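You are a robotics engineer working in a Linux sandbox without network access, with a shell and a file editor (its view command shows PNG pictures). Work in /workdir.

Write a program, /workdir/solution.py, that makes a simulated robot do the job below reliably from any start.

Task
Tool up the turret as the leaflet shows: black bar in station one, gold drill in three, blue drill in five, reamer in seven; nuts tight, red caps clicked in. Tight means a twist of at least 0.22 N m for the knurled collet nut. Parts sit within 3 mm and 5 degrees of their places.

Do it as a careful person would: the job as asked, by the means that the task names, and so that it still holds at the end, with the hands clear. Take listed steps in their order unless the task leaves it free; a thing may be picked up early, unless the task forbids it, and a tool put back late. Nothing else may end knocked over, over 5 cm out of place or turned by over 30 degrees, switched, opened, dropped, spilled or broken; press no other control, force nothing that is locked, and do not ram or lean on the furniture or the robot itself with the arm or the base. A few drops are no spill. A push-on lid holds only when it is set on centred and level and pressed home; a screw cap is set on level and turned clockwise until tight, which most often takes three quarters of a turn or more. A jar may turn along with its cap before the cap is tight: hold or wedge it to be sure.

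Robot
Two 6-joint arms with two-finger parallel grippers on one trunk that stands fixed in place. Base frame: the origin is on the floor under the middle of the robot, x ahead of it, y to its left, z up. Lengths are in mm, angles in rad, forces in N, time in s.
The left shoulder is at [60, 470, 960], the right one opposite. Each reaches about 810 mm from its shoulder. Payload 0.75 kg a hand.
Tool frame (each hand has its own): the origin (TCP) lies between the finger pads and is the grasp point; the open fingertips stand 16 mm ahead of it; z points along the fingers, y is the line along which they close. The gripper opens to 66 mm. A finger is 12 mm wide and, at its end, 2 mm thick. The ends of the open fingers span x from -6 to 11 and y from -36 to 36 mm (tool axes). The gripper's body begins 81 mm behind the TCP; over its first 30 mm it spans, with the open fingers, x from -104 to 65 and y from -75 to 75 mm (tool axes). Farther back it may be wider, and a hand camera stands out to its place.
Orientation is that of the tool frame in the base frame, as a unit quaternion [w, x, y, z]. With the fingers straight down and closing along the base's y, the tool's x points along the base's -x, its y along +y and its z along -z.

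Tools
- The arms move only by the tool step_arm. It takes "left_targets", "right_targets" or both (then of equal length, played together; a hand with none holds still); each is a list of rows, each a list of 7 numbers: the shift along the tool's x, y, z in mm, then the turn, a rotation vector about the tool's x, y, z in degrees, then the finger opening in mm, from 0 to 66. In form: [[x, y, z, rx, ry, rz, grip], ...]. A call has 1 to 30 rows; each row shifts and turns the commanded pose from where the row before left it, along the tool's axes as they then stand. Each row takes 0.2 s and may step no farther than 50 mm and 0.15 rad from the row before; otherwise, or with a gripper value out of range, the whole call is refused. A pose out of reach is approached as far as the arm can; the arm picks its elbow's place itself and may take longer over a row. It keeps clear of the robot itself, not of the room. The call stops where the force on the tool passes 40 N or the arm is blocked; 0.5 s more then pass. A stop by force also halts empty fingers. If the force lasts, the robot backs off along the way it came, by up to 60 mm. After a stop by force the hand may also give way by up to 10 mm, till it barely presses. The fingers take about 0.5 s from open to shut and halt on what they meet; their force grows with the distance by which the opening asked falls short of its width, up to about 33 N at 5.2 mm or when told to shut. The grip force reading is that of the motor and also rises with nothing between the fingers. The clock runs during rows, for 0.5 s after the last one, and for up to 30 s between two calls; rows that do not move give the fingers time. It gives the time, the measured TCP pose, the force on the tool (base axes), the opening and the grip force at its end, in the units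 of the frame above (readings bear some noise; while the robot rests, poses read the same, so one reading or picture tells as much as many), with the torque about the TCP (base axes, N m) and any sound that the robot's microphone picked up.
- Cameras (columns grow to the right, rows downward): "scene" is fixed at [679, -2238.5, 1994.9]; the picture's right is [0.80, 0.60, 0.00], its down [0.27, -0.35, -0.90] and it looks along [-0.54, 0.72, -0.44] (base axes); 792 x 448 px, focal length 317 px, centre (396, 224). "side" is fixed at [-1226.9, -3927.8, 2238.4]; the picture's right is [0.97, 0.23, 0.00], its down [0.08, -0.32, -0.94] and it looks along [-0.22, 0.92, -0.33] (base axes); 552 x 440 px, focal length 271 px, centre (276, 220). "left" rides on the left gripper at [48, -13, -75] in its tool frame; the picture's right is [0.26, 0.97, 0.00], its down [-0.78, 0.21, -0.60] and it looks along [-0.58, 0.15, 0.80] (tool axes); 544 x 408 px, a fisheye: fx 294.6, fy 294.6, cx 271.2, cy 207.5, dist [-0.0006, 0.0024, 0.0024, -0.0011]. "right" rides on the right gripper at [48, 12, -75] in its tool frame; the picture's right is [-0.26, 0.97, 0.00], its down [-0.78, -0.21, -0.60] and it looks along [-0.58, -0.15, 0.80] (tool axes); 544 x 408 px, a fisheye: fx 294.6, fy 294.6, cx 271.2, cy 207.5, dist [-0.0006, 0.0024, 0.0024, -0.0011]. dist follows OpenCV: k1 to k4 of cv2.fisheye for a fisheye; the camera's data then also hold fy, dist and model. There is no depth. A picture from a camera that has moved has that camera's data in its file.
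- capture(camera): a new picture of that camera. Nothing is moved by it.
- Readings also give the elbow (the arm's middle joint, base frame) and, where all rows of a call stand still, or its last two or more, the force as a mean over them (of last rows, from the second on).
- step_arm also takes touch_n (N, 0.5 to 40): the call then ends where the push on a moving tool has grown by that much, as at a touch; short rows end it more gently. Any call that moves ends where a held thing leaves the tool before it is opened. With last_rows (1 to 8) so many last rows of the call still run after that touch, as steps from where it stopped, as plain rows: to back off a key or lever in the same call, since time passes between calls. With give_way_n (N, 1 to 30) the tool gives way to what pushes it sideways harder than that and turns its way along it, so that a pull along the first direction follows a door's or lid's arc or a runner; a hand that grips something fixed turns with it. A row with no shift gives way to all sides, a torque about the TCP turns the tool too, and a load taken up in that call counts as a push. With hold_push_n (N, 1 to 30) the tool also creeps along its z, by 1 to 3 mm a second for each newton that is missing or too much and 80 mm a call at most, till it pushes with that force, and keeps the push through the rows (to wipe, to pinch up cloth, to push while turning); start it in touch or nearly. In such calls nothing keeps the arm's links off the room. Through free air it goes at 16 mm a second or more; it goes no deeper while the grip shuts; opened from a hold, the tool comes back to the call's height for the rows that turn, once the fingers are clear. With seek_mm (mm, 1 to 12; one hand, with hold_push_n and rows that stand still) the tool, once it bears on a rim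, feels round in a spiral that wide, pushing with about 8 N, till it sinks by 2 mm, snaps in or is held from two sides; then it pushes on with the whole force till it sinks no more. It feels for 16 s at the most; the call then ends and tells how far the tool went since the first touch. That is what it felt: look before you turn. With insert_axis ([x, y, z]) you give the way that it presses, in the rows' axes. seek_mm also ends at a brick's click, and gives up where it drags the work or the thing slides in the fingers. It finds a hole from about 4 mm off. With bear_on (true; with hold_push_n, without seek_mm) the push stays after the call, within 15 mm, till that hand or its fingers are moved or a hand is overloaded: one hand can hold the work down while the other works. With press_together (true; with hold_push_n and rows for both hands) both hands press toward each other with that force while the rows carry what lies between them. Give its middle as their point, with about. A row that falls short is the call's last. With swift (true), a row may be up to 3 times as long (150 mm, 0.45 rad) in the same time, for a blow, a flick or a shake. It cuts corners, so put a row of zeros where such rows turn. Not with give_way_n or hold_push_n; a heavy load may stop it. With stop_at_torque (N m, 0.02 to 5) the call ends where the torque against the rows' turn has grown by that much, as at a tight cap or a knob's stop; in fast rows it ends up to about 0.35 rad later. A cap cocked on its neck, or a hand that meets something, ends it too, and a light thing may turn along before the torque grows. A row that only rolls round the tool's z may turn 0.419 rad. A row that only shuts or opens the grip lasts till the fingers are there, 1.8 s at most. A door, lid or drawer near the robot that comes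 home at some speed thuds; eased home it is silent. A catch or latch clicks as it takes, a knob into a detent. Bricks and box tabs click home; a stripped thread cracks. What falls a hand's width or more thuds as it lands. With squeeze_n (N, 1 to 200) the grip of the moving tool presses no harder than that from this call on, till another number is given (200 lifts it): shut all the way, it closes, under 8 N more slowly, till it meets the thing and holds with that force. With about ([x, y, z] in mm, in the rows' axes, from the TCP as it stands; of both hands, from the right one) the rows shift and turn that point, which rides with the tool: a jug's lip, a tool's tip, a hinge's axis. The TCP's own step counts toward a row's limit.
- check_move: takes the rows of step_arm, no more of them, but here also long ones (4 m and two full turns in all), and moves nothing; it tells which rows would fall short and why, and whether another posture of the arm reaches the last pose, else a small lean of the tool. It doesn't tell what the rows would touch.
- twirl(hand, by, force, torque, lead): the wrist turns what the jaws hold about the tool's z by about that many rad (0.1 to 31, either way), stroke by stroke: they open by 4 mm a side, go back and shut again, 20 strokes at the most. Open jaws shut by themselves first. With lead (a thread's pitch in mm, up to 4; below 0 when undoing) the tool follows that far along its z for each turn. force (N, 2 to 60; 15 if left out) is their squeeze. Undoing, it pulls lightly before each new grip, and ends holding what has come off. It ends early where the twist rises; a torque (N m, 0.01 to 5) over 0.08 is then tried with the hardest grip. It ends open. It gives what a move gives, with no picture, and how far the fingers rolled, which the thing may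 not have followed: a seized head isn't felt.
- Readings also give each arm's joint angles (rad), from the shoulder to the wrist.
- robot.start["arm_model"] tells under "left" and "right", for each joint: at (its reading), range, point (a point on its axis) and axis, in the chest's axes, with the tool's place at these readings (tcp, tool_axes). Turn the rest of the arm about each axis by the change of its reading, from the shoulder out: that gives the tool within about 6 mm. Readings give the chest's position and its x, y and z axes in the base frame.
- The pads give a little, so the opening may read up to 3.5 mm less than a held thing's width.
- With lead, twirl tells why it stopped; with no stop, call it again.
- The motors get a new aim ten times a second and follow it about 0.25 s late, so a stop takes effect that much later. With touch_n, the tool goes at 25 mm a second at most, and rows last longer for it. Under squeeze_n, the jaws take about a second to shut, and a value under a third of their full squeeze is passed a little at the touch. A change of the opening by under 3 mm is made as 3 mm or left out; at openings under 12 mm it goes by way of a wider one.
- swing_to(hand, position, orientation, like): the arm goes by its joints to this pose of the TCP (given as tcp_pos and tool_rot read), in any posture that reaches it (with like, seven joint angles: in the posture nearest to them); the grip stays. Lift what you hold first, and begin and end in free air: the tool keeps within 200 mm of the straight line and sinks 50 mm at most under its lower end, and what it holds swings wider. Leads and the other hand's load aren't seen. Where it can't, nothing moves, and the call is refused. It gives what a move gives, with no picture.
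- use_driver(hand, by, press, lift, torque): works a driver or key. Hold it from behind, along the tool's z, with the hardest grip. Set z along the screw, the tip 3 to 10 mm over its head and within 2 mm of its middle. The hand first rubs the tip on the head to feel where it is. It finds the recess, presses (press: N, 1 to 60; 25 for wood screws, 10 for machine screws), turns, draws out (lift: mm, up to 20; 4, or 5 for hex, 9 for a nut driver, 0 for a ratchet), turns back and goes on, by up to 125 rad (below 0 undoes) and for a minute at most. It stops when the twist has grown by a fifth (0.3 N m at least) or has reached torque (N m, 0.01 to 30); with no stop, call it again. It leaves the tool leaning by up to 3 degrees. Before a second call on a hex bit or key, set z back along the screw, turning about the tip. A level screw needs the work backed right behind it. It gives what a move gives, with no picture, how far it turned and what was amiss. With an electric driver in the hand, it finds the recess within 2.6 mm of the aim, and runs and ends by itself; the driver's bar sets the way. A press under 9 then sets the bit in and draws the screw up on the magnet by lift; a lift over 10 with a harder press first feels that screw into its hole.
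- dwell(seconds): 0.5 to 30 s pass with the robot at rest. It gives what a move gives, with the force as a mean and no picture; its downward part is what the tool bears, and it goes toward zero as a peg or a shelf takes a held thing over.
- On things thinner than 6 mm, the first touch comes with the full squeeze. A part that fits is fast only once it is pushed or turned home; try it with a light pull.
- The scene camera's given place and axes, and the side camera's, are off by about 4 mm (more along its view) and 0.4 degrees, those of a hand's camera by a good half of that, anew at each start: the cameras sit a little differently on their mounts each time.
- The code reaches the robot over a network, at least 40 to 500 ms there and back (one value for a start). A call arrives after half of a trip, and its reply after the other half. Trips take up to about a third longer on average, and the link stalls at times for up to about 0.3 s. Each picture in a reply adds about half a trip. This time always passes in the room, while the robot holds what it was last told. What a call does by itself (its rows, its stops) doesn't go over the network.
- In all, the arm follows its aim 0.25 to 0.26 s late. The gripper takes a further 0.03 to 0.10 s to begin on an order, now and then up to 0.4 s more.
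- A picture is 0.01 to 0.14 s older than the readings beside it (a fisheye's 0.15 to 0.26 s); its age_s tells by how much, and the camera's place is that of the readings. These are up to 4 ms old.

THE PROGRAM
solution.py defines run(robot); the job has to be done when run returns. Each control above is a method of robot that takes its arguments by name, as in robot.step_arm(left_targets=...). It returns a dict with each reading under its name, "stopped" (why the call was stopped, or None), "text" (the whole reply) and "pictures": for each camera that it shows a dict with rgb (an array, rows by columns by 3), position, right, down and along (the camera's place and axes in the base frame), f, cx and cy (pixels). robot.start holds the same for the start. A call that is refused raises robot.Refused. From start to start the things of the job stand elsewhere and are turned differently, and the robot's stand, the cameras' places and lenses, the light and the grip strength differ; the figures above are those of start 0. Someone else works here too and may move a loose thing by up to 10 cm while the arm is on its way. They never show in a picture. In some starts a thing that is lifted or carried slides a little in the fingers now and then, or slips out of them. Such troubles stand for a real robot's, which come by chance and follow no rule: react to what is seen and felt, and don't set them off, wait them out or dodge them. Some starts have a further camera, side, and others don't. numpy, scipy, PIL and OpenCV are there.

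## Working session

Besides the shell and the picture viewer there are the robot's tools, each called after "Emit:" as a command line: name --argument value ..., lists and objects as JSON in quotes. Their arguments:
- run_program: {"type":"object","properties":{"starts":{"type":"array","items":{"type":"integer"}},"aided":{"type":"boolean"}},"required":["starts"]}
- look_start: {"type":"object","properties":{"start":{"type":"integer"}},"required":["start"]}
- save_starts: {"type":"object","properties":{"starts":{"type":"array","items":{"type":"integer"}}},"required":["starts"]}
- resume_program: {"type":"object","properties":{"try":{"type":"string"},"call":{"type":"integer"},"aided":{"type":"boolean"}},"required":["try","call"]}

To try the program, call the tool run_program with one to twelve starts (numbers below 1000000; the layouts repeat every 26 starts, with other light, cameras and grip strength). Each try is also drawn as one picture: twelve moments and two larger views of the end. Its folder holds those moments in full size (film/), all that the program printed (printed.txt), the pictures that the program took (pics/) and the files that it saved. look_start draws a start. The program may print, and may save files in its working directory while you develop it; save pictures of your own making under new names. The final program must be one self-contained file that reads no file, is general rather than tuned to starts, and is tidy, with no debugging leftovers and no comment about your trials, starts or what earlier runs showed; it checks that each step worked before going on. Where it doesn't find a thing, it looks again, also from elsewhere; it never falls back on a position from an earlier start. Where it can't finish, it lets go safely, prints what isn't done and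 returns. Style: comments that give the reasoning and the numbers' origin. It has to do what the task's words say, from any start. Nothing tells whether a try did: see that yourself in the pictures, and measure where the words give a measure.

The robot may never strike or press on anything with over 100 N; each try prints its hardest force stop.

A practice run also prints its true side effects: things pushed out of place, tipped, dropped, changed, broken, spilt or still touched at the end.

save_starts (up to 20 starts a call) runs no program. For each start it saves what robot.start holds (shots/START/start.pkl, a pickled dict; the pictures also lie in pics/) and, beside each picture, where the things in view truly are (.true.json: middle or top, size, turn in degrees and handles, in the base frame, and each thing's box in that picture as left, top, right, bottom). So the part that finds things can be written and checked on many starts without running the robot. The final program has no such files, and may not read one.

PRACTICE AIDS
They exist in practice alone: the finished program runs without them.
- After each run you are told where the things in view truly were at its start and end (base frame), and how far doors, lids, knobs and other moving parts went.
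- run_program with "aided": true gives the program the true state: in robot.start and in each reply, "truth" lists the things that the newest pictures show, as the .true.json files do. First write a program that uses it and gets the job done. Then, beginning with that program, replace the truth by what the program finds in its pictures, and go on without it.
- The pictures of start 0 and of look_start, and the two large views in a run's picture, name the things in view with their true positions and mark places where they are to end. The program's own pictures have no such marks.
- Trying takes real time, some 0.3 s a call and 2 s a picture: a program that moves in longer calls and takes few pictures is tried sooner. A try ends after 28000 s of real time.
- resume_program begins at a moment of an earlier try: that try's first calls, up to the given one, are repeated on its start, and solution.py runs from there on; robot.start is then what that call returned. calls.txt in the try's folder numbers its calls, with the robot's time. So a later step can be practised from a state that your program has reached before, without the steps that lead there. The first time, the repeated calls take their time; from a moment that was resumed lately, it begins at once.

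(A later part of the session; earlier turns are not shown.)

```bash
cd /workdir; ls; ls src; wc -l src/*.py; cat src/j_hands.py
```

```text
ba.pkl
ba.py
bak
base.py
build.py
cal0.pkl
cam.py
dev.py
dry.py
e1.py
ed.py
ex1.py
ex10.py
ex11.py
ex12.py
ex13.py
ex14.py
ex15.py
ex16.py
ex17.py
ex18.py
ex19.py
ex2.py
ex20.py
ex21.py
ex3.py
ex4.py
ex5.py
ex6.py
ex7.py
ex8.py
ex9.py
exhead.py
exjam.py
exnut.py
exres.py
fing.pkl
fing.py
fing2.py
fit0.py
log.txt
mont.py
mos.py
nom.pkl
off.py
pics
plot.py
pnp0.pkl
pnp0.py
res.sh
resarg.py
runs
shots
solution.py
src
start0
state.py
t1.py
t10.py
t11.py
t12.py
t13.py
t14.py
t15.py
t16.py
t17.py
t18.py
t19.py
t2.py
t20.py
t21.py
t22.py
t23.py
t24.py
t25.py
t26.py
t27.py
t28.py
t29.py
t3.py
t30.py
t31.py
t32.py
t33.py
t35.py
t4.py
t40.py
t41.py
t42.py
t43.py
t44.py
t45.py
t46.py
t47.py
t48.py
t49.py
t5.py
t50.py
t51.py
t52.py
t53.py
t54.py
t6.py
t7.py
t8.py
t9.py
tab.py
v
why.py
xlog.py
a_geom.py
b_vision.py
c_bench.py
d_parts.py
e_room.py
f_rig.py
g_find.py
h_eyes.py
i_plan.py
j_hands.py
k_job.py
   264 src/a_geom.py
   242 src/b_vision.py
   219 src/c_bench.py
   131 src/d_parts.py
   113 src/e_room.py
   264 src/f_rig.py
   271 src/g_find.py
   216 src/h_eyes.py
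   287 src/i_plan.py
   450 src/j_hands.py
   385 src/k_job.py
  2842 total


# --------------------------------------------------------------------------- handling the parts
LOOKING_HEIGHT = 18.0  # with the foot this far over a mouth, the camera sees both
ENTRY_TRIES = 4


def giving(hand, q, point):
    """How the joints give when a point of the tool is pushed straight up, for each mm that it rises."""
    lever = jacobian(hand, q, forward(hand, q)(point))[2]
    way = lever * [1, 1, 1, 3, 3, 3]  # the wrist's joints are about three times as soft
    return way / (way @ lever)


def close_on(rig, kind, hold, tool):
    """Comes in from the backed-off pose and shuts the fingers on the part."""
    hand = hold.hand
    # Each move starts from where the last one truly ended, so short ones keep to the line.
    for distance in (28, 12):
        rig.glide(hand, backed_off(tool, distance), rest=1)
    rig.settle(hand, tool, hold.pad, (1.0, 1.2), 4)
    rig.set_grip(hand, 0)
    # The pads give by up to 3.5 mm.
    if not -4.5 < rig.arms[hand].opening - grip_width(kind, hold.height) < 2.5:
        raise Trouble(f"the fingers did not close on the {kind.name}")


def let_go(rig, hand, opening):
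    """Opens and backs off along the fingers."""
    rig.relax(hand)
    rig.set_grip(hand, opening)
    rig.arms[hand].load = None
    tool = rig.tool(hand)
    for distance in (12, BACK_OFF):
        rig.glide(hand, backed_off(tool, distance), rest=1)


class Carry:
    """One part in one hand, from taking it to letting it go."""

    def __init__(self, scout, part, hold):
        self.scout, self.rig, self.part, self.hold = scout, scout.rig, part, hold
        self.hand, self.arm, self.kind = hold.hand, scout.rig.arms[hold.hand], part.kind
        self.view = None  # the newest one; it tells what the arm's readings are off by hereabouts
        self.site = self.approach = None
        self.clicks = self.rig.clicks

    @property
    def clicked(self):
        return self.rig.clicks > self.clicks

    @property
    def holds(self):
        return self.arm.opening > self.kind.radius_at(0) / 2

    def take(self, site, approach):
        scout, rig, part, hand, hold = self.scout, self.rig, self.part, self.hand, self.hold
        scout.park(OTHER[hand])
        rig.attempt = [(site.pose.p, hold)]
        views = [scout.look_at(hand, part.middle, 250)]
        if views[0]:
            scout.check_unmoved(views[0])
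        rig.set_grip(hand, approach.opening)
        scout.travel(hand, rig.calibration.joints(hand, backed_off(hold.tool(site.pose, approach.spin))), rest=2)
        self.view = scout.look(hand)
        scout.check_unmoved(self.view)
        scout.confirm(part, [view for view in views + [self.view] if view])
        moved = Pose(part.pose.p, turn_onto(site.pose.R[:, 2], part.pose.R[:, 2]) @ site.pose.R)
        close_on(rig, self.kind, hold, scout.for_arm(self.view, hold.tool(moved, approach.spin)))
        # Shutting has centred the part between the fingers and squared it to them.
        grasp = rig.tool(hand).inv() @ scout.for_arm(self.view, part.pose)
        axis, pad = grasp.R[:, 2], grasp(UP * hold.height)
        part.grasp = grasp.turned(turn_onto(axis, axis * [1, 0, 1]), pad).shifted(-pad * [0, 1, 0])
        part.pose, self.arm.load = None, part
        self.rise(site.lift)
        self.look()

    def rise(self, height):
        """Goes straight up.

        Where the part lags, by its weight or because it binds, the next step is led the way that the
        joints give. The pull is then straight up, and does not cock the part in its hole.
        """
        rig, hand = self.rig, self.hand
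        start, risen, lag = rig.tool(hand), 0.0, 0.0
        for _ in range(round(height / 8) + 6):
            if risen > height - 3:
                return
            up = min(risen + (8 if lag or risen < 4 else 16), height)
            path = rig.line(hand, rig.tool(hand), start.shifted(UP * (up - lag)))
            rig.follow(hand, [q + lag * giving(hand, q, self.hold.pad) for q in path])
            risen = rig.tool(hand).p[2] - start.p[2]
            lag = min(up - risen, 8.0) if up - risen > 4 else 0.0
        raise Trouble(f"the {self.kind.name} does not come up")

    def look(self):
        """Takes a picture and finds how the part sits in the fingers."""
        part = self.part
        view = self.view = self.scout.look(self.hand)
        if not self.holds:
            raise Trouble(f"the {self.kind.name} has left the fingers")
        pose, solids = view.tool @ part.grasp, self.scout.solids()
        R = np.kron(np.eye(2), view.tool.R)
        # Between the pads it can slide and pivot, but hardly leave their middle plane.
        doubt = R @ np.diag(spread([1.5, 0.5, 1.5], [1.5, 3, 1.5]) ** 2) @ R.T
        fit = Fit(self.kind, pose, doubt, [view], solids, (8, 5, 3, 2))
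        if fit.agrees < 0.5:
            pad, axis = view.tool(self.hold.pad), pose.R[:, 2]
            slid = [pose.shifted(slide * axis).turned(turn(view.tool.R[:, 1] * pivot * DEG), pad)
                    for slide in range(-15, 16, 5) for pivot in range(-32, 33, 8)]
            best = max((Fit(self.kind, start, 4 * doubt, [view], solids, (8, 5, 3, 2)) for start in slid),
                       key=lambda other: other.agrees)
            fit = best if best.agrees > max(0.45, fit.agrees + 0.12) else fit
        if fit.agrees > 0.35:
            part.grasp = view.tool.inv() @ fit.pose
        view.blockers += part.solids(view.tool @ part.grasp)
        return fit

    def tool_for(self, foot):
        """The tool's pose that has the part's foot there and its axis as the site wants it."""
        grasp, R = self.part.grasp, self.hold.tool(self.site.pose, self.approach.spin).R
        R = turn_onto(R @ grasp.R[:, 2], self.site.pose.R[:, 2]) @ R
        return self.scout.for_arm(self.view, Pose(foot - R @ grasp.p, R))

    def foot(self):
        """Where the part's foot is by the arm's readings."""
        return self.scout.for_arm(self.view, Pose(np.zeros(3))).inv()(self.rig.tool(self.hand)(self.part.grasp.p))

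    def bring_over(self, site, approach):
        held = Hold.of(self.hand, self.part.grasp)
        self.site, self.approach, self.rig.attempt = site, approach, [(site.pose.p, self.hold)]
        if abs(held.lean - self.hold.lean) > 5 * DEG or abs(held.height - self.hold.height) > 4:
            self.hold, self.approach = held, best_approach(self.rig, held, site)
            if self.approach is None:
                raise Trouble(f"the {self.kind.name} has shifted too far in the fingers")
        over = self.tool_for(site.pose.p + UP * site.lift)
        self.scout.travel(self.hand, self.rig.calibration.joints(self.hand, over), rest=1)

    def put(self, site, approach):
        """Brings the part to the site and lets it go there."""
        self.bring_over(site, approach)
        if site.mouth:
            self.insert(site.mouth, site.pose.p)
        else:
            self.set_down(site.pose.p)
        self.part.pose = site.pose
        let_go(self.rig, self.hand, self.approach.opening)

    def set_down(self, foot, mouth=None):
        self.hover(foot)
        self.feel_down(self.find_mouth(mouth, foot), 0.0, 0)
        self.lower(foot[2])

    def insert(self, mouth, foot):
        """Gets the part through the mouth and down to its seat."""
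        rim = 0.0
        for attempt in range(ENTRY_TRIES):
            self.hover(mouth.point)
            point = self.find_mouth(mouth, mouth.point)
            # A picture tells least along the line of sight. If the foot has come to bear higher or
            # lower than the rim should be, then that is how far off it is along that line.
            sight = point - self.view.camera.p
            point = point + sight / sight[2] * rim * (attempt % 2)
            entered = self.feel_down(point, 5.0, 12)
            if entered:
                if mouth.guides:
                    self.lower(foot[2])
                else:
                    self.set_down(foot, mouth)
                if self.kind is CAP and self.foot()[2] < foot[2] + 9:
                    self.click_in()
                if self.clicked or self.foot()[2] < foot[2] + 6:
                    return
            rim = 0.0 if entered else float(np.clip(self.foot()[2] - mouth.point[2], -5, 5))
            self.rig.relax(self.hand)
            self.rise(max(mouth.point[2] + 8 - self.foot()[2], 8))
        raise Trouble(f"the {self.kind.name} does not go in")

    def put_away(self, slots):
        """Sets the part down wherever that is easiest with the hold that it has."""
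        bench, solids = self.scout.bench, self.scout.solids()
        self.rig.relax(self.hand)
        self.rise(lift_to_clear(self.kind, self.rig.tool(self.hand) @ self.part.grasp, solids))
        self.look()
        self.hold = Hold.of(self.hand, self.part.grasp)
        for sites in (standing_rests(self.kind, bench, solids, slots), lying_rests(self.kind, bench, solids)):
            sites = [site for site in sites if best_approach(self.rig, self.hold, site)]
            if sites:
                site = min(sites, key=lambda other: other.options[self.hold.key].cost)
                return self.put(site, site.options[self.hold.key])
        raise Trouble(f"there is no place for the {self.kind.name}")

    def find_mouth(self, mouth, point):
        """Where a point on a mouth's axis truly is: the part that forms it has some play in its own seat."""
        if mouth is None or mouth.part is None:
            return point
        fit = self.scout.refit(mouth.part, [self.view], SEATED)
        return (fit.pose @ mouth.part.pose.inv())(point) if fit.agrees > PRESENT else point

    def hover(self, point):
        """Brings the foot to where the camera sees both it and the point below, and looks."""
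        self.rig.relax(self.hand)
        goal = point + UP * LOOKING_HEIGHT
        # Short moves keep to the line. The last one goes down, as will all that follow.
        for up in np.arange(max(self.foot()[2] - goal[2] - 14, 10), 7, -14):
            self.rig.glide(self.hand, self.tool_for(goal + UP * up), rest=1)
        self.rig.glide(self.hand, self.tool_for(goal), rest=1)
        axis = self.part.grasp.R[:, 2]
        self.look()
        if angle_between(axis, self.part.grasp.R[:, 2]) > 1.5 * DEG:
            self.rig.glide(self.hand, self.tool_for(goal), rest=1)

    def sink(self, move):
        """A step down. As long as the foot follows, it bears on nothing, and the command has no lead."""
        before = self.foot()[2]
        self.rig.shift(self.hand, move)
        if self.foot()[2] < before + min(0.5 * move[2], -1.2):
            self.arm.aim = None

    def feel_down(self, point, depth, rubs):
        """Steers the foot down to a point and tells whether it got that much deeper.

        The joints stick and slip, so the foot comes down about a millimetre off, which is what the
        chamfers only just catch. Where it lands on the rim, it is rubbed round there with some 4 N,
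        in a spiral that slowly widens to meet what the picture had wrong.
        """
        rubbed = 0
        for _ in range(rubs + 24):
            foot, lead = self.foot(), self.arm.lead
            if foot[2] < point[2] - depth + 1:
                return True
            bears = lead[2] < (-8 if foot[2] < point[2] + 3 else -16)
            rubbed += bears
            if rubbed > rubs or norm(lead[:2]) > 10:
                break
            aim = point + 0.55 * math.sqrt(max(rubbed - 3, 0)) * flat(2.4 * rubbed)
            down = 0.0 if bears else np.clip((foot[2] - point[2]) / 3, 2.5, 5)
            self.sink(np.r_[(0.8 if bears else 0.5) * (aim - foot)[:2], -down])
        return False

    def drag(self, other, end):
        """Dips the held tool into the bore of a loose part and draws that along to the end place."""
        top = UP * other.kind.length
        # Rubbing on the rim would only push the part about, so each try comes down afresh.
        for attempt in range(16):
            self.hover(other.pose(top))
            fit = self.scout.refit(other, [self.view], STANDING)
            other.pose = fit.pose if fit.agrees > PRESENT else other.pose
            if self.feel_down(other.pose(top) + 0.5 * math.sqrt(attempt) * flat(2.4 * attempt), DIP, 0):
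                break
        else:
            raise Trouble(f"the {self.kind.name} does not go into the {other.kind.name}")
        self.rig.relax(self.hand)
        for place in np.linspace(other.pose.p, end, math.ceil(norm(end - other.pose.p) / 12) + 1)[1:]:
            self.rig.glide(self.hand, self.tool_for(place + top - UP * DIP), rest=1)
        other.pose = Pose(self.foot() * [1, 1, 0] + UP * end[2])
        self.rise(DIP + 15)

    def lower(self, level):
        """Goes on down till the part bears on something, as a rule with its foot on that level."""
        for _ in range(24):
            left, lead = self.foot()[2] - level, -self.arm.lead[2]
            # Short of its level, a lead alone may be the friction of a stretched arm.
            stuck = lead > 26 or (lead > 12 and self.arm.force[2] > 14)
            if stuck or (left < 2.5 and lead > 5) or left < -10:
                return
            self.sink(-UP * np.clip(left - lead, 3, 10))

    def click_in(self):
        """Presses till the cap snaps in. The soft joints give the 15 to 20 N when led 10 to 30 mm deeper."""
        for _ in range(10):
            if self.clicked or norm(self.arm.force) > 36:
                return
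            hand, q, foot = self.hand, self.arm.q, self.part.grasp.p
            self.rig.shift(hand, -4 * jacobian(hand, q, forward(hand, q)(foot))[:3] @ giving(hand, q, foot))


# ------------------------------------------------------------------------------------ the nuts
PITCH, THREAD_LENGTH = 1.5, 6.0  # the nut comes down by this much in a turn, and in all
NUT_GRIP, NUT_OPENING, FLANGE_GRIP = 15.0, 56.0, 46.0
SPIN_STEP = 10 * DEG


def stances(rig, hold, site, opening):
    """For each spin round the site: what speaks against holding it so, and the posture; or None."""
    own, solids, found = hand_balls(hold.hand, opening), site.nearby(330), []
    for spin in np.arange(36) * SPIN_STEP:
        tool = hold.tool(site.pose, spin)
        postures = postures_for(rig, hold.hand, [tool, backed_off(tool)])
        gap = -1.0
        if postures:
            swept = [placed(own, backed_off(tool, distance)) for distance in (0, BACK_OFF / 2, BACK_OFF)]
            gap = clearance(np.vstack(swept + [link_balls(links(hold.hand, postures[0])[1])]), solids, 7.0)
        found.append((ill_repute(rig, hold, site) + strain(postures[0]) + 2.5 * (7.0 - gap), postures[0]) if gap > 1.5 else None)
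    return found


def arcs(found, count):
    """The runs of that many stances that the arm can swing through: (first index, cost of the worst)."""
    for first in range(36):
        run = [found[(first + k) % 36] for k in range(count)]
        if all(run) and all(np.abs(a[1] - b[1]).max() < 0.5 for a, b in zip(run, run[1:])):
            yield first, max(cost for cost, _ in run)


class Spanner:
    """One hand on the nut or on its holder, swinging round their axis."""

    def __init__(self, scout, part, hold, spin, opening):
        self.scout, self.rig, self.part, self.hold = scout, scout.rig, part, hold
        self.hand, self.spin, self.opening = hold.hand, spin, opening
        self.view = None

    def tool(self, spin, sunk=0.0):
        tool = self.hold.tool(Pose(self.part.pose.p - UP * sunk), spin)
        return self.scout.for_arm(self.view, tool) if self.view else tool

    def arrive(self):
        self.rig.set_grip(self.hand, self.opening)
        self.scout.travel(self.hand, self.rig.calibration.joints(self.hand, backed_off(self.tool(self.spin))), rest=2)
        self.view = self.scout.look(self.hand)
        close_on(self.rig, self.part.kind, self.hold, self.tool(self.spin))

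    def swing(self, first, last, sunk=(0.0, 0.0), pressing=False):
        count = math.ceil(abs(last - first) / (7 * DEG))
        path = [self.rig.calibration.joints(self.hand, self.tool(spin, depth))
                for spin, depth in np.linspace((first, sunk[0]), (last, sunk[1]), count + 1)[1:]]
        if any(map(beyond_reserve, path)):
            raise Trouble(f"the {self.hand} arm cannot swing round the {self.part.kind.name}")
        self.rig.follow(self.hand, path, rest=1, pressing=pressing)

    def grip_anew(self, spin, sunk=0.0):
        """Opens, swings back from that spin to where the stroke begins, and shuts again."""
        self.rig.relax(self.hand)
        self.rig.set_grip(self.hand, self.opening)
        self.swing(spin, self.spin, (sunk, sunk))
        self.rig.settle(self.hand, self.tool(self.spin, sunk), self.hold.pad, (1.2, 1.2), 3)
        self.rig.set_grip(self.hand, 0)

    def twist(self):
        """The torque about the axis that the hand feels, in N m, counter-clockwise."""
        arm = self.rig.arms[self.hand]
        return (arm.moment + cross((self.rig.tool(self.hand).p - self.part.pose.p) / 1000, arm.force))[2]

    def leave(self):
        let_go(self.rig, self.hand, self.opening)


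def plan_run_down(scout, nut, seat):
    """The cost, hold, first spin and length of the best strokes for turning the nut; or None."""
    site, best = Site(NUT, seat, scout.solids([nut])), None
    for hold in (Hold(hand, lean * DEG, NUT_GRIP) for hand in HANDS for lean in range(0, 71, 10)):
        found = stances(scout.rig, hold, site, NUT_OPENING)
        for count in (4, 6, 9, 13, 19, 25):
            for first, cost in arcs(found, count):
                # Each stroke is one more chance to jog the nut, so few long ones are better.
                cost += 36 / (count - 1)
                if best is None or cost < best[0]:
                    best = cost, hold, (first + count - 1) * SPIN_STEP, (count - 1) * SPIN_STEP
    return best


def run_down(scout, nut, seat):
    """Turns the nut down its thread with one hand; returns pictures of it afterwards."""
    plan = plan_run_down(scout, nut, seat)
    if plan is None:
        raise Trouble("there is no room to turn the nut")
    _, hold, spin, stroke = plan
    scout.park(OTHER[hold.hand])
    spanner, left = Spanner(scout, nut, hold, spin, NUT_OPENING), max(nut.pose.p[2] - seat.p[2], 0.0)
    scout.rig.attempt = [(seat.p, hold)]
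    spanner.arrive()
    # The holder is dragged along by up to a tenth of each stroke.
    count = math.ceil(1.1 * left / PITCH * 2 * math.pi / stroke) + 1
    sunk = np.minimum(np.arange(count + 1) * PITCH * stroke / (2 * math.pi), left)
    for k in range(count):
        if k:
            spanner.grip_anew(spin - stroke, sunk[k])
        # Bearing down a little lets the thread take.
        spanner.swing(spin, spin - stroke, (sunk[k] + 1.0, sunk[k + 1] + 1.5))
    spanner.leave()
    # From above, its height is hard to tell.
    views = [scout.look(hold.hand), scout.look_at(hold.hand, nut.middle, 230, leans=(40, 32, 48, 24, 16))]
    return [view for view in views if view]


def plan_tightening(scout, chuck, limit):
    """A hand on the nut and one on the holder's flange, with room for one of them to turn by 30 degrees.

    Returns the one that turns and the one that holds; or None if that would cost more than the limit.
    """
    holder, nut = Part(COLLET_HOLDER, Pose(chuck.pose.p)), Part(NUT, Pose(chuck.pose(UP * NUT_FOOT)))
    rig, options = scout.rig, {}
    solids = scout.solids([chuck]) + [rod for rod in chuck.solids() if rod.foot[2] > nut.middle[2]]
    for hand in HANDS:
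        for part, height in ((nut, NUT_GRIP), (holder, FLANGE_GRIP)):
            site = Site(part.kind, part.pose, solids)
            for lean in range(20, 81, 10):
                hold = Hold(hand, lean * DEG, height)
                found = stances(rig, hold, site, 2 * part.kind.radius + 14)
                for count in (1, 4):
                    options.setdefault((hand, part, count), []).extend(
                        (cost, hold, [found[(first + k) % 36][1] for k in range(count)], first * SPIN_STEP)
                        for first, cost in arcs(found, count))
    # Hands that come from opposite sides push the chuck about least; from one side they have no room.
    pairs = [(a[0] + b[0] + 3 + 3 * facing, turned, a, held, b)
             for hand in HANDS for turned, held in ((nut, holder), (holder, nut))
             for a in options[hand, turned, 4] for b in options[OTHER[hand], held, 1]
             for facing in [math.cos(a[3] + 1.5 * SPIN_STEP - b[3])] if facing < 0 and a[1].lean + b[1].lean > 75 * DEG]
    best = None
    for cost, turned, a, held, b in sorted(pairs, key=lambda pair: pair[0])[:1500]:
        if cost > limit:
            break
        other = [Balls("other arm", rig.balls(b[1].hand, b[2][0], OPEN))]
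        gap = min(clearance(rig.balls(a[1].hand, q, OPEN), other, 14.0) for q in (a[2][0], a[2][-1]))
        if gap > 3 and cost + 14 - gap < limit:
            limit, best = cost + 14 - gap, (turned, a, held, b)
    if best is None:
        return None
    turned, a, held, b = best
    # The nut is turned clockwise, or else the holder against the clock.
    return (Spanner(scout, turned, a[1], a[3] + 3 * SPIN_STEP * (turned is nut), 2 * turned.kind.radius + 14),
            Spanner(scout, held, b[1], b[3], 2 * held.kind.radius + 14))


def tighten(turner, keeper):
    """Turns till the twist has been well over 0.22 N m in three strokes.

    The joints' friction adds some 0.2 N m to what the turning hand reads, and hides some of the
    twist from the holding one. The pads slip at 0.3 to 0.6 N m, so more cannot be counted on.
    """
    way, firm = -1 if turner.part.kind is NUT else 1, 0
    turner.rig.attempt = [(spanner.part.pose.p, spanner.hold) for spanner in (turner, keeper)]
    lower, upper = sorted((turner, keeper), key=lambda spanner: spanner.part.kind is NUT)
    upper.scout.park(upper.hand)
    lower.arrive()
    upper.arrive()
    for _ in range(24):
        spin, twists = turner.spin, [0.0]
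        while len(twists) <= 10 and twists[-1] < 0.55:
            turner.swing(spin, spin + way * 3 * DEG, pressing=True)
            spin += way * 3 * DEG
            twists.append(min(-way * turner.twist() - 0.2, way * keeper.twist()))
        firm += sorted(twists)[-2] > 0.26
        if firm == 3:
            turner.leave()
            keeper.leave()
            return
        turner.grip_anew(spin)
    raise Trouble("the nut does not get tight")
```

```bash
cd /workdir; cat src/f_rig.py src/k_job.py
```

```text
# ----------------------------------------------------------------------------- driving the arms
class Trouble(Exception):
    """A step did not come out as it should."""


OPEN = 66.0
STRETCHED = 1.0  # under this elbow angle, the joints' friction alone can read as 40 N on the tool


def slack(q):
    """How far each joint's command has to be ahead of it before friction lets it go.

    Read off the joints' lag in either direction and taken a quarter low, since too much would
    make the arm overshoot. The shoulder's grows with its load, that is with the wrist's reach.
    """
    reach = (about_y(q[1]) @ UPPER_ARM)[0] + FOREARM * math.sin(q[1] + q[2])
    return np.array([2.6, 0.022 * reach, 3.0, 0.5, 1.0, 2.5]) * 1e-3


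def pace(q):
    """The longest row, in mm. A stretched arm goes slowly, since its drag would stop the move."""
    return float(np.clip(45 * (q[2] - 0.45), 10, 40))


def frame(position, axes):
    return Pose(position, Rotation.from_matrix(np.array(axes, float).T).as_matrix())


def picture_pose(picture):
    return frame(picture["position"], [picture[name] for name in ("right", "down", "along")])


def refined(hand, q, pose):
    """Joint readings, sharpened by a reading of the tool's pose; both are rounded."""
    J = jacobian(hand, q) / spread(0.2, 0.06)[:, None]
    miss = forward(hand, q).step_to(pose) / spread(0.2, 0.06)
    return q + np.linalg.solve(J.T @ J + np.eye(6) / (0.15 * DEG) ** 2, J.T @ miss)


class Arm:
    def __init__(self, hand):
        self.hand = hand
        self.way = np.zeros(6)  # the direction in which each joint last went
        self.grip = OPEN
        self.load = None
        self.aim = None  # while it feels its way or presses: the posture that its command stands for
        self.q = self.opening = self.force = self.moment = None
        self.resting = True
        self.stops = 0  # those that have been put down to friction since the arm was last drawn in

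    @property
    def origin(self):
        """The posture that the next move is reckoned from."""
        return self.q if self.aim is None else self.aim

    @property
    def lead(self):
        """How far the command has gone on without the tool."""
        return forward(self.hand, self.origin).p - forward(self.hand, self.q).p

    def read(self, reply):
        w, *xyz = reply[f"{self.hand}_tool_rot"]
        pose = Pose(reply[f"{self.hand}_tcp_pos"], Rotation.from_quat([*xyz, w]).as_matrix())
        self.q = refined(self.hand, np.array(reply[f"{self.hand}_joint angles"])[REAL_JOINTS], pose)
        self.opening = reply[f"{self.hand}_gripper_width"]
        self.force, self.moment = (np.array(reply[f"{self.hand}_{name}"]) for name in ("contact_force", "moment"))

    def row(self, shift=(0, 0, 0), rotation=(0, 0, 0)):
        return [float(v) for v in (*shift, *np.degrees(rotation), self.grip)]

    def rows(self, path):
        """The rows that lead the joints from where they are along the path.

        Each joint's command leads by its slack, so that it sets off at once when it turns back.
        """
        rows, q = [], self.origin
        command = forward(self.hand, q + self.way * slack(q))
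        for goal in path:
            self.way = np.where(np.abs(goal - q) > 0.6e-3, np.sign(goal - q), self.way)
            speeds = [jacobian(self.hand, posture) @ (goal - q) for posture in np.linspace(q, goal, 3)]
            count = max(math.ceil(max(norm(v[:3]) / min(pace(q), pace(goal)), norm(v[3:]) / 0.12, 1)) for v in speeds)
            for posture in np.linspace(q, goal, count + 1)[1:]:
                step = command.step_to(forward(self.hand, posture + self.way * slack(posture)))
                # With the change of lead added, a step may pass the 50 mm and 0.15 rad that a row can take.
                parts = math.ceil(max(norm(step[:3]) / 49, norm(step[3:]) / 0.147, 1))
                for _ in range(parts):
                    rows.append(self.row(step[:3] @ command.R / parts, step[3:] @ command.R / parts))
                    command = command.nudged(step / parts)
            q = goal
        return rows


class Rig:
    """The robot's controls, in true poses."""

    def __init__(self, robot):
        self.robot = robot
        self.arms = {hand: Arm(hand) for hand in HANDS}
        self.reply = None
        self.clicks = 0
        self.attempt, self.setbacks = [], []  # places and holds: those being tried, and those that went wrong
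        self.read(robot.start)
        self.calibration = Calibration()

    def read(self, reply):
        self.reply = reply
        self.clicks += any(sound in str(reply.get("heard")) for sound in ("snap", "click"))
        for arm in self.arms.values():
            arm.read(reply)
        return reply

    def note_setback(self):
        self.attempt, self.setbacks = [], self.setbacks + self.attempt

    def tool(self, hand):
        return self.calibration.tool(hand, self.arms[hand].q)

    def send(self, hand, rows):
        """Plays the rows; returns False if a stretched arm's own friction may have stopped them."""
        arm = self.arms[hand]
        for first in range(0, len(rows), 30):
            try:
                stopped = self.read(self.robot.step_arm(**{f"{hand}_targets": rows[first:first + 30]}))["stopped"]
            except self.robot.Refused as refusal:
                raise Trouble(f"a move of the {hand} arm was refused: {refusal}") from refusal
            arm.stops = arm.stops + bool(stopped) if arm.q[2] < STRETCHED else 0
            if stopped:
                # A stop puts the command on the tool's measured pose.
                arm.aim, arm.way, arm.resting = None, np.zeros(6), True
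                if "force" in stopped and 0 < arm.stops <= 8:
                    return False
                arm.stops = 0
                raise Trouble(f"the {hand} arm was {stopped}")
        arm.resting = not any(rows[-1][:6])
        return True

    def follow(self, hand, path, rest=0, pressing=False):
        """Leads the arm along a path of postures.

        In free air the next move starts from where this one truly ends, which makes up for sag
        and friction. Against a thing that would pile up the push, so there it starts from the aim.
        """
        arm = self.arms[hand]
        while not self.send(hand, arm.rows(path) + [arm.row()] * rest):
            nearest = min(range(len(path)), key=lambda k: norm(path[k] - arm.q))
            path = path[nearest:]
        arm.aim = path[-1] if pressing else None

    def line(self, hand, start, end, spacing=12.0):
        """The postures along a straight move of the tool, without the first."""
        step = start.step_to(end)
        count = math.ceil(max(norm(step[:3]) / spacing, norm(step[3:]) / 0.1, 1e-6))
        path = [self.calibration.joints(hand, start.nudged(step * k / count)) for k in range(1, count + 1)]
        if any(map(beyond_reserve, path)):
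            raise Trouble(f"the {hand} arm cannot follow a straight line there")
        return path

    def glide(self, hand, goal, spacing=12.0, rest=0, pressing=False):
        start = self.calibration.tool(hand, self.arms[hand].origin)
        self.follow(hand, self.line(hand, start, goal, spacing), rest=rest, pressing=pressing)

    def shift(self, hand, move):
        """Shifts the command without turning it: any turn jogs the wrist by some 4 mrad."""
        arm = self.arms[hand]
        start = forward(hand, arm.origin)
        goal = inverse(hand, start.shifted(move))
        if beyond_reserve(goal):
            raise Trouble(f"the {hand} arm is at the end of its reach")
        count = max(1, math.ceil(norm(move) / 5))
        if self.send(hand, [arm.row(start.R.T @ move / count)] * count + [arm.row()]):
            arm.way = np.where(np.abs(goal - arm.origin) > 1.5e-3, np.sign(goal - arm.origin), arm.way)
            arm.aim = goal

    def settle(self, hand, goal, point, within=(0.8, 1.5), tries=6):
        """Brings a point of the tool to its place in the goal pose, within so much (level, in height).

        The joints stick and slip, so each try ends a little differently; returns the last miss.
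        """
        for attempt in range(tries + 1):
            before = self.tool(hand)(point)
            miss = before - goal(point)
            if attempt == tries or (norm(miss[:2]) < within[0] + 0.1 * attempt and abs(miss[2]) < within[1] + 0.2 * attempt):
                return miss
            self.glide(hand, goal, rest=1, pressing=True)
            if attempt and norm(miss) > 4 and norm(self.tool(hand)(point) - before) < 0.15 * norm(miss):
                raise Trouble(f"something is in the way of the {hand} hand")
            self.arms[hand].aim = None

    def relax(self, hand):
        """Takes back what the command presses with, so that the hand stays put when it opens."""
        arm = self.arms[hand]
        if norm(arm.lead) > 2:
            way = arm.way
            self.shift(hand, -arm.lead)
            arm.way = way
        arm.aim = None

    def set_grip(self, hand, opening):
        arm = self.arms[hand]
        arm.grip = float(np.clip(opening, 0, OPEN))
        while not self.send(hand, [arm.row()]):
            pass

    def picture(self, hand):
        arm = self.arms[hand]
        if not arm.resting:
            # A picture is a quarter of a second older than the readings that go with it.
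            self.send(hand, [arm.row()])
        picture = self.robot.capture(camera=hand)["pictures"][hand]
        # The picture's own pose is the finest reading of the arm that there is.
        arm.q = refined(hand, arm.q, picture_pose(picture) @ MOUNTS[hand].inv())
        return View(hand, picture, arm.q, arm.opening)

    def balls(self, hand, q=None, opening=None):
        """The arm with its hand and load, as balls in the base frame."""
        arm = self.arms[hand]
        q = arm.q if q is None else q
        tool, places, _ = links(hand, q + self.calibration.arm(hand)[:6])
        own = hand_balls(hand, arm.opening if opening is None else opening)
        if arm.load:
            own = np.vstack([own, placed(arm.load.kind.balls, arm.load.grasp)])
        return placed(np.vstack([placed(own, tool), link_balls(places)]), self.calibration.trunks[hand])

    def other_arm(self, hand):
        balls = self.balls(OTHER[hand])
        # The robot keeps a wide berth of its own from the other arm, and stops short within it.
        return Balls("other arm", balls[balls[:, 3] > 8] + [0, 0, 0, 15])

    def route(self, hand, goal, solids):
        """A path of postures to the goal that keeps clear: the straight one, else over the top."""
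        start = self.arms[hand].q
        solids = solids + [self.other_arm(hand)]
        ends = [clearance(self.balls(hand, q), solids) for q in (start, goal)]
        best = None
        for first, last in ((0, 0), (40, 40), (90, 90), (0, 90), (90, 0), (150, 150), (230, 230), (310, 310)):
            path = [start] + [raised(hand, q, up) for q, up in ((start, first), (goal, last)) if up] + [goal]
            postures = between(path)
            spare = math.inf
            for q in postures:
                # On the move the arm trails and cuts corners by up to 20 mm; near the ends, where
                # it is slow, it has only to keep the gap that it has there.
                gone = [norm(forward(hand, q).p - forward(hand, end).p) for end in (start, goal)]
                needed = min(22.0, *(gap - 1.5 + 0.15 * way for gap, way in zip(ends, gone)))
                spare = min(spare, clearance(self.balls(hand, q), solids) - needed, trunk_gap(hand, q) + 5)
                if best and spare < best[0]:
                    break
            if spare >= 0:
                return path[1:]
            if best is None or spare > best[0]:
                best = spare, path[1:]
        if best[0] < -8:
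            raise Trouble(f"the {hand} arm has no clear way")
        return best[1]

    def travel(self, hand, goal, solids, rest=0):
        if beyond_reserve(goal):
            raise Trouble(f"the {hand} arm does not reach there")
        path = [self.arms[hand].q] + self.route(hand, goal, solids)
        # The last twentieth goes in a row of its own, so that the arm does not swing past.
        self.follow(hand, between(path[:-1] + [goal + 0.05 * (path[-2] - goal), goal], 0.5), rest=rest)
        if norm(forward(hand, self.arms[hand].q).p - forward(hand, goal).p) > 45:
            raise Trouble(f"the {hand} arm has not arrived")


# ------------------------------------------------------------------------------------ the job
class Step:
    """One part's place in the turret: how deep its foot goes into the station, or into an earlier part."""

    def __init__(self, kind, number, depth, into=None, over=None):
        self.kind, self.number, self.depth, self.into, self.over = kind, number, depth, into, over
        self.part = None
        self.done = self.clicked = False
        self.failures = 0

    def __str__(self):
        return f"the {self.kind.name} of station {self.number}"

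    @property
    def ready(self):
        return all(step.done for step in (self.into, self.over) if step)

    def mouth(self, bench):
        if self.into is None:
            return Mouth(bench(station(self.number)))
        below = self.into.part
        return Mouth((below.pose if below else self.into.pose(bench))(UP * self.into.kind.length), below)

    def pose(self, bench):
        return Pose(self.mouth(bench).point - UP * self.depth)

    def is_home(self, bench, pose):
        """Whether a part with this pose is down in its seat; a nut may also be anywhere on its thread."""
        height = pose.p[2] - self.pose(bench).p[2]
        return -2.2 - THREAD_LENGTH * (self.kind is NUT) < height < 2.2

    def accept(self, part):
        self.part, part.step = part, self

    def site(self, bench, solids):
        mouth = self.mouth(bench)
        if self.over:
            # The nut is narrowest at its top, which meets the tool's end when the foot is this far past it.
            mouth = Mouth(self.over.part.pose(UP * (self.over.kind.length - 20)), self.over.part, guides=False)
        return Site(self.kind, self.pose(bench), solids, mouth)


class ChuckStep(Step):
    """What is left of a collet station's four steps once the nut has joined their parts: to tighten it."""

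    def __init__(self, kind, number):
        super().__init__(kind, number, SHANK)
        self.home, self.tight = number, False

    def __str__(self):
        return f"the {self.kind.name} for station {self.home}"

    def send_to(self, number):
        self.number, self.part.step, self.part = number, None, None


def leaflet_steps():
    """The steps in the leaflet's order. The depths are those of the parts' shanks and bores."""
    caps = [Step(CAP, number, 14.5) for number in (2, 4, 6, 8)]
    holders = [Step(COLLET_HOLDER, number, SHANK) for number in (7, 3)]
    collets = [Step(COLLET, holder.number, 25.0, holder) for holder in holders]
< truncated lines 328-346 >
...arch has not brought to light
        self.stocktakings = 0

    @property
    def loose(self):
        return [part for part in self.scout.parts if not part.step]

    def slots(self, kind):
        """Holes for a part to stand in, as mouth and depth. A tool has its rack, and collets and sleeves that are empty."""
        bench, depth = self.scout.bench, RACKS["tool rack"][1] - TOOL_SLOTS[0][2]
        if kind not in TOOLS:
            return [(Mouth(bench(station(number))), SHANK) for number in (1, 3, 5, 7)]
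        return [(Mouth(bench(slot + UP * depth)), depth) for slot in TOOL_SLOTS] + [
            (step.mouth(bench), step.depth) for step in self.steps if step.kind in TOOLS and step.ready and not step.part]

    def source(self, part, more=()):
        return Site(part.kind, part.pose, self.scout.solids([part]) + list(more))

    def fit_at(self, step, views, highest):
        """The best fit of the step's part on its axis, from its seat up to that much higher."""
        pose, solids = step.pose(self.scout.bench), self.scout.solids([step.part, self.carry and self.carry.part])
        doubt = np.diag(spread([0.8, 0.8, 2.0], 1.0) ** 2)
        fits = [Fit(step.kind, pose.shifted(UP * up), doubt, views, solids)
                for up in np.arange(-THREAD_LENGTH * (step.kind is NUT), highest, 3.0)]
        return max(fits, key=lambda fit: fit.merit + 0.08 * step.is_home(self.scout.bench, fit.pose))

    def review(self, step, views):
        """Brings what is known about a step's place up to date."""
        scout, part = self.scout, step.part
        if not step.ready:
            gone = True
        elif part:
            near = views_of(part.middle, views, scout.solids([part]))
            fit = near and scout.refit(part, near, SEATED)
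            gone = fit and fit.count > 80 and fit.merit < 0.2
        else:
            gone, near = False, views_of(step.mouth(scout.bench).point + 10 * UP, views, scout.solids())
            fit = near and step.kind in scout.missing() and self.fit_at(step, near, step.depth + 6)
            if fit and fit.merit > SURE:
                scout.parts.append(Part(step.kind, fit.pose))
                if step.is_home(scout.bench, fit.pose) and (step.clicked or step.kind is not CAP):
                    step.accept(scout.parts[-1])
        if part and gone:
            scout.parts.remove(part)
            step.part, step.done = None, False

    def take_stock(self):
        """Finds all the parts anew; while some are missing, it looks again from elsewhere."""
        scout, views, self.carry = self.scout, [], None
        self.stocktakings += 1
        for distance, swing in ((320, 0.25 * (self.stocktakings % 3 - 1)), (270, 0.5), (250, -0.5)):
            views += scout.survey(distance, swing)
            scout.find_leaflet(views)
            scout.parts = [part for part in scout.parts if part.step]
            for step in self.steps:
                self.review(step, views)
            scout.find_loose(views, [Pose(mouth.point - UP * depth) for mouth, depth in self.slots(REAMER)])
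            if len(scout.missing()) <= self.lost:
                break
        self.lost = len(scout.missing())

    def best_way(self, parts, site_for):
        """The cheapest way for one of the parts to its site: cost, first carry, part and site; or None."""
        best = None
        for part in parts:
            site = site_for(part)
            way = first_leg(self.rig, self.source(part), site, self.slots(part.kind), best[0] if best else math.inf)
            best = (*way, part, site) if way else best
        return best

    def move(self, part, leg):
        self.carry = Carry(self.scout, part, leg.hold)
        self.carry.take(leg.source, leg.taking)
        self.carry.put(leg.target, leg.target.options[leg.hold.key])

    def set_aside(self, part, neighbour=None):
        """Moves a part to where it can still be taken when the turret is complete, and the neighbour too."""
        bench, best = self.scout.bench, None
        source = self.source(part)
        built = [rod for step in self.steps if step.kind is not part.kind for rod in step.kind.rods(step.pose(bench))]
        for site in standing_rests(part.kind, bench, source.solids + built * part.kind.stands, self.slots(part.kind)):
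            later = taking_cost(self.rig, site)
            if neighbour and later < AWKWARD:
                solids = self.scout.solids([part, neighbour]) + part.solids(site.pose)
                later = max(later, taking_cost(self.rig, Site(neighbour.kind, neighbour.pose, solids)) / 2)
            way = later < AWKWARD and norm(site.pose.p - part.pose.p) > 20 and first_leg(
                self.rig, source, site, [], best[0] - later if best else math.inf)
            best = (way[0] + later, way[1]) if way else best
        if best:
            self.move(part, best[1])
        return bool(best)

    def drag(self, part, cost, limit):
        """Drags a part over the table to where taking it costs less, with a tool dipped into its bore.

        The limit is on the cost of reaching it with the tool. Returns whether the part was dragged.
        """
        scout = self.scout
        if not part.kind.bore or part.pose.R[2, 2] < 0.99 or abs(part.pose.p[2] - scout.bench.p[2]) > 1:
            return False
        dipped = Pose(part.pose(UP * (part.kind.length - DIP)))
        for _ in range(3):
            way = self.best_way([stick for stick in self.loose if stick.kind in TOOLS],
                                lambda stick: Site(stick.kind, dipped, scout.solids([stick]), limit=limit))
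            if way is None:
                break
            _, leg, stick, site = way
            if leg.target is not site:
                self.move(stick, leg)
                continue
            end = best_drag(self.rig, leg, Site(part.kind, part.pose, scout.solids([part, stick])), cost - LEG_COST)
            if end is None:
                break
            self.carry = Carry(scout, stick, leg.hold)
            self.carry.take(leg.source, leg.taking)
            self.carry.bring_over(site, site.options[leg.hold.key])
            self.carry.drag(part, end)
            self.carry.put_away(self.slots(stick.kind))
            return True
        return False

    def draw_near(self):
        """Parts behind the turret can only be got at while it is still low, so they are seen to early."""
        for part in self.loose:
            cost = taking_cost(self.rig, Site(part.kind, part.pose, self.scout.solids(self.loose)))
            if cost > 2 * AWKWARD:
                self.drag(part, cost, AWKWARD + 1)

    def candidates(self, step):
        """The loose parts that a step can use. One that is already part of the way in is the one to go on with."""
        parts, place = [part for part in self.loose if part.kind is step.kind], step.pose(self.scout.bench).p
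        return [part for part in parts if norm((part.middle - place)[:2]) < 8] or parts

    def make_way(self, step):
        """Moves aside the parts that lie on the step's place, or that it would put out of reach."""
        pose = step.pose(self.scout.bench)
        balls, rods = placed(step.kind.balls, pose), step.kind.rods(pose)
        for part in self.loose:
            if self.candidates(step) == [part]:
                continue
            if min(clearance(balls + [0, 0, up, 0], part.solids()) for up in (0, 20, 40)) < 4:
                if not self.set_aside(part):
                    raise Trouble(f"a {part.kind.name} is in the way")
            elif norm((part.middle - pose.p)[:2]) < 230 and part.kind.stands:
                after = taking_cost(self.rig, self.source(part, rods))
                if after > AWKWARD and after > taking_cost(self.rig, self.source(part)) + 0.5:
                    self.set_aside(part)

    def uncover(self, part):
        """Makes a part easier to take, by moving a neighbour or dragging it off; returns whether it could."""
        cost = taking_cost(self.rig, self.source(part))
        for other in sorted(self.loose, key=lambda other: norm(other.middle - part.middle))[1:6]:
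            freed = taking_cost(self.rig, Site(part.kind, part.pose, self.scout.solids([part, other])))
            if other.kind.stands and freed + LEG_COST < cost and self.set_aside(other, part):
                return True
        return cost > 2 * AWKWARD and self.drag(part, cost, math.inf)

    def fetch(self, step):
        """Brings the handiest part of its kind to the step's place."""
        scout = self.scout
        for _ in range(5):
            best = self.best_way(self.candidates(step), lambda part: step.site(scout.bench, scout.solids([part])))
            if (best is None or best[0] > 2 * LEG_COST) and any(map(self.uncover, self.candidates(step))):
                continue
            if best is None:
                raise Trouble("there is no way to fetch it")
            _, leg, part, target = best
            try:
                self.move(part, leg)
            finally:
                if self.carry.site is target:
                    step.clicked = self.carry.clicked
            if leg.target is target:
                return part
        raise Trouble("it is still on its way")

    def screw_on(self, step):
        """Turns the nut down. From then on the four parts of its station are one chuck, with one step."""
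        scout, seat = self.scout, step.pose(self.scout.bench).shifted(-UP * THREAD_LENGTH)
        fit = self.fit_at(step, run_down(scout, step.part, seat), 13)
        step.part.pose = fit.pose
        if fit.merit < PRESENT or fit.pose.p[2] > seat.p[2] + 2.5:
            raise Trouble("it has not come down its thread")
        chuck = ChuckStep(chuck_of(step.over.kind), step.number)
        chuck.accept(Part(chuck.kind, step.into.part.pose))
        self.steps.insert(self.steps.index(step), chuck)
        scout.parts.append(chuck.part)
        scout.kit.append(chuck.kind)
        for joined in (step, step.over, step.over.into, step.into):
            self.steps.remove(joined)
            scout.parts.remove(joined.part)
            scout.kit.remove(joined.kind)

    def finish_chuck(self, step):
        """Tightens a chuck. Where that is awkward for two hands, it goes for that to station one, which both reach."""
        # The last two tries are kept for getting it back to its own station.
        if not step.tight and (step.number == step.home or step.failures < MOST_FAILURES - 2):
            can_go = step.failures < MOST_FAILURES - 2 and not any(other.number == 1 and other.part for other in self.steps)
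            hands = plan_tightening(self.scout, step.part, AWKWARD_FOR_TWO if can_go else math.inf)
            if hands:
                tighten(*hands)
                step.tight = True
            elif can_go:
                step.send_to(1)
            else:
                raise Trouble("there is no room for both hands")
        elif step.number != step.home:
            step.send_to(step.home)
        else:
            step.done = True

    def do(self, step):
        scout = self.scout
        if step.part is None:
            # The right hand can pass a tool to the left one only once there is a collet to stand it in.
            if step.failures < 2 and (step is self.steps[0] or step.kind in TOOLS):
                self.draw_near()
            self.make_way(step)
            part = self.fetch(step)
            fit = self.fit_at(step, [scout.look(self.carry.hand)], 13)
            part.pose = fit.pose
            if fit.merit < PRESENT or not step.is_home(scout.bench, fit.pose):
                raise Trouble("it is not seen in its seat")
            if step.kind is CAP and not step.clicked:
                raise Trouble("it has not clicked in")
            step.accept(part)
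        if step.kind is NUT:
            self.screw_on(step)
        elif isinstance(step, ChuckStep):
            self.finish_chuck(step)
        else:
            step.done = True

    def free_hand(self, hand):
        """Puts down what the hand holds, or lets go of what it grips."""
        rig, arm = self.rig, self.rig.arms[hand]
        for _ in range(3):
            if arm.load and self.carry.holds:
                try:
                    self.carry.put_away(self.slots(self.carry.kind))
                except Trouble as trouble:
                    rig.note_setback()
                    print(f"Putting down the {self.carry.kind.name}: {trouble}.")
        if arm.load and self.carry.holds:
            self.carry.lower(self.scout.bench.p[2])
        if arm.load or arm.grip == 0:
            let_go(rig, hand, arm.opening + 14)

    def withdraw(self):
        """Gets both hands empty and out of the way; returns whether that worked."""
        for attempt in range(4):
            try:
                for hand in HANDS:
                    self.free_hand(hand)
                for hand in HANDS[::(-1) ** attempt]:
                    if attempt > 1:
                        self.rig.glide(hand, backed_off(self.rig.tool(hand), 15).shifted(15 * UP), rest=1)
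                    self.scout.park(hand)
                return True
            except Trouble as trouble:
                print(f"Withdrawing: {trouble}.")
        return False

    def work(self):
        """Does the steps in their order. After any trouble the whole bench is looked over again."""
        known, checked, mishaps = False, False, 0
        while mishaps < 6:
            step = None
            try:
                if not self.scout.calibrated:
                    self.scout.find_bench()
                if not known:
                    self.take_stock()
                    known = True
                # A step that keeps failing waits for the others; they may clear the way for it.
                step = min((step for step in self.steps if step.ready and not step.done and step.failures < MOST_FAILURES),
                           key=lambda step: step.failures // 4, default=None)
                if step:
                    checked = False
                    self.do(step)
                elif checked:
                    return
                else:
                    views, checked, self.carry = self.scout.round_turret(), True, None
                    for other in self.steps:
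                        self.review(other, views)
                    known = len(self.scout.missing()) <= self.lost
            except Trouble as trouble:
                print(f"At {step}: {trouble}." if step else f"Looking round: {trouble}.")
                if step:
                    step.failures += 1
                else:
                    mishaps += 1
                known = False
                self.rig.note_setback()
                mishaps += not self.withdraw()


def run(robot):
    job = Job(robot)
    job.work()
    job.withdraw()
    left = [str(step) for step in job.steps if not step.done]
    print("Not done: " + "; ".join(left) + "." if left else "The turret is tooled up.")
```

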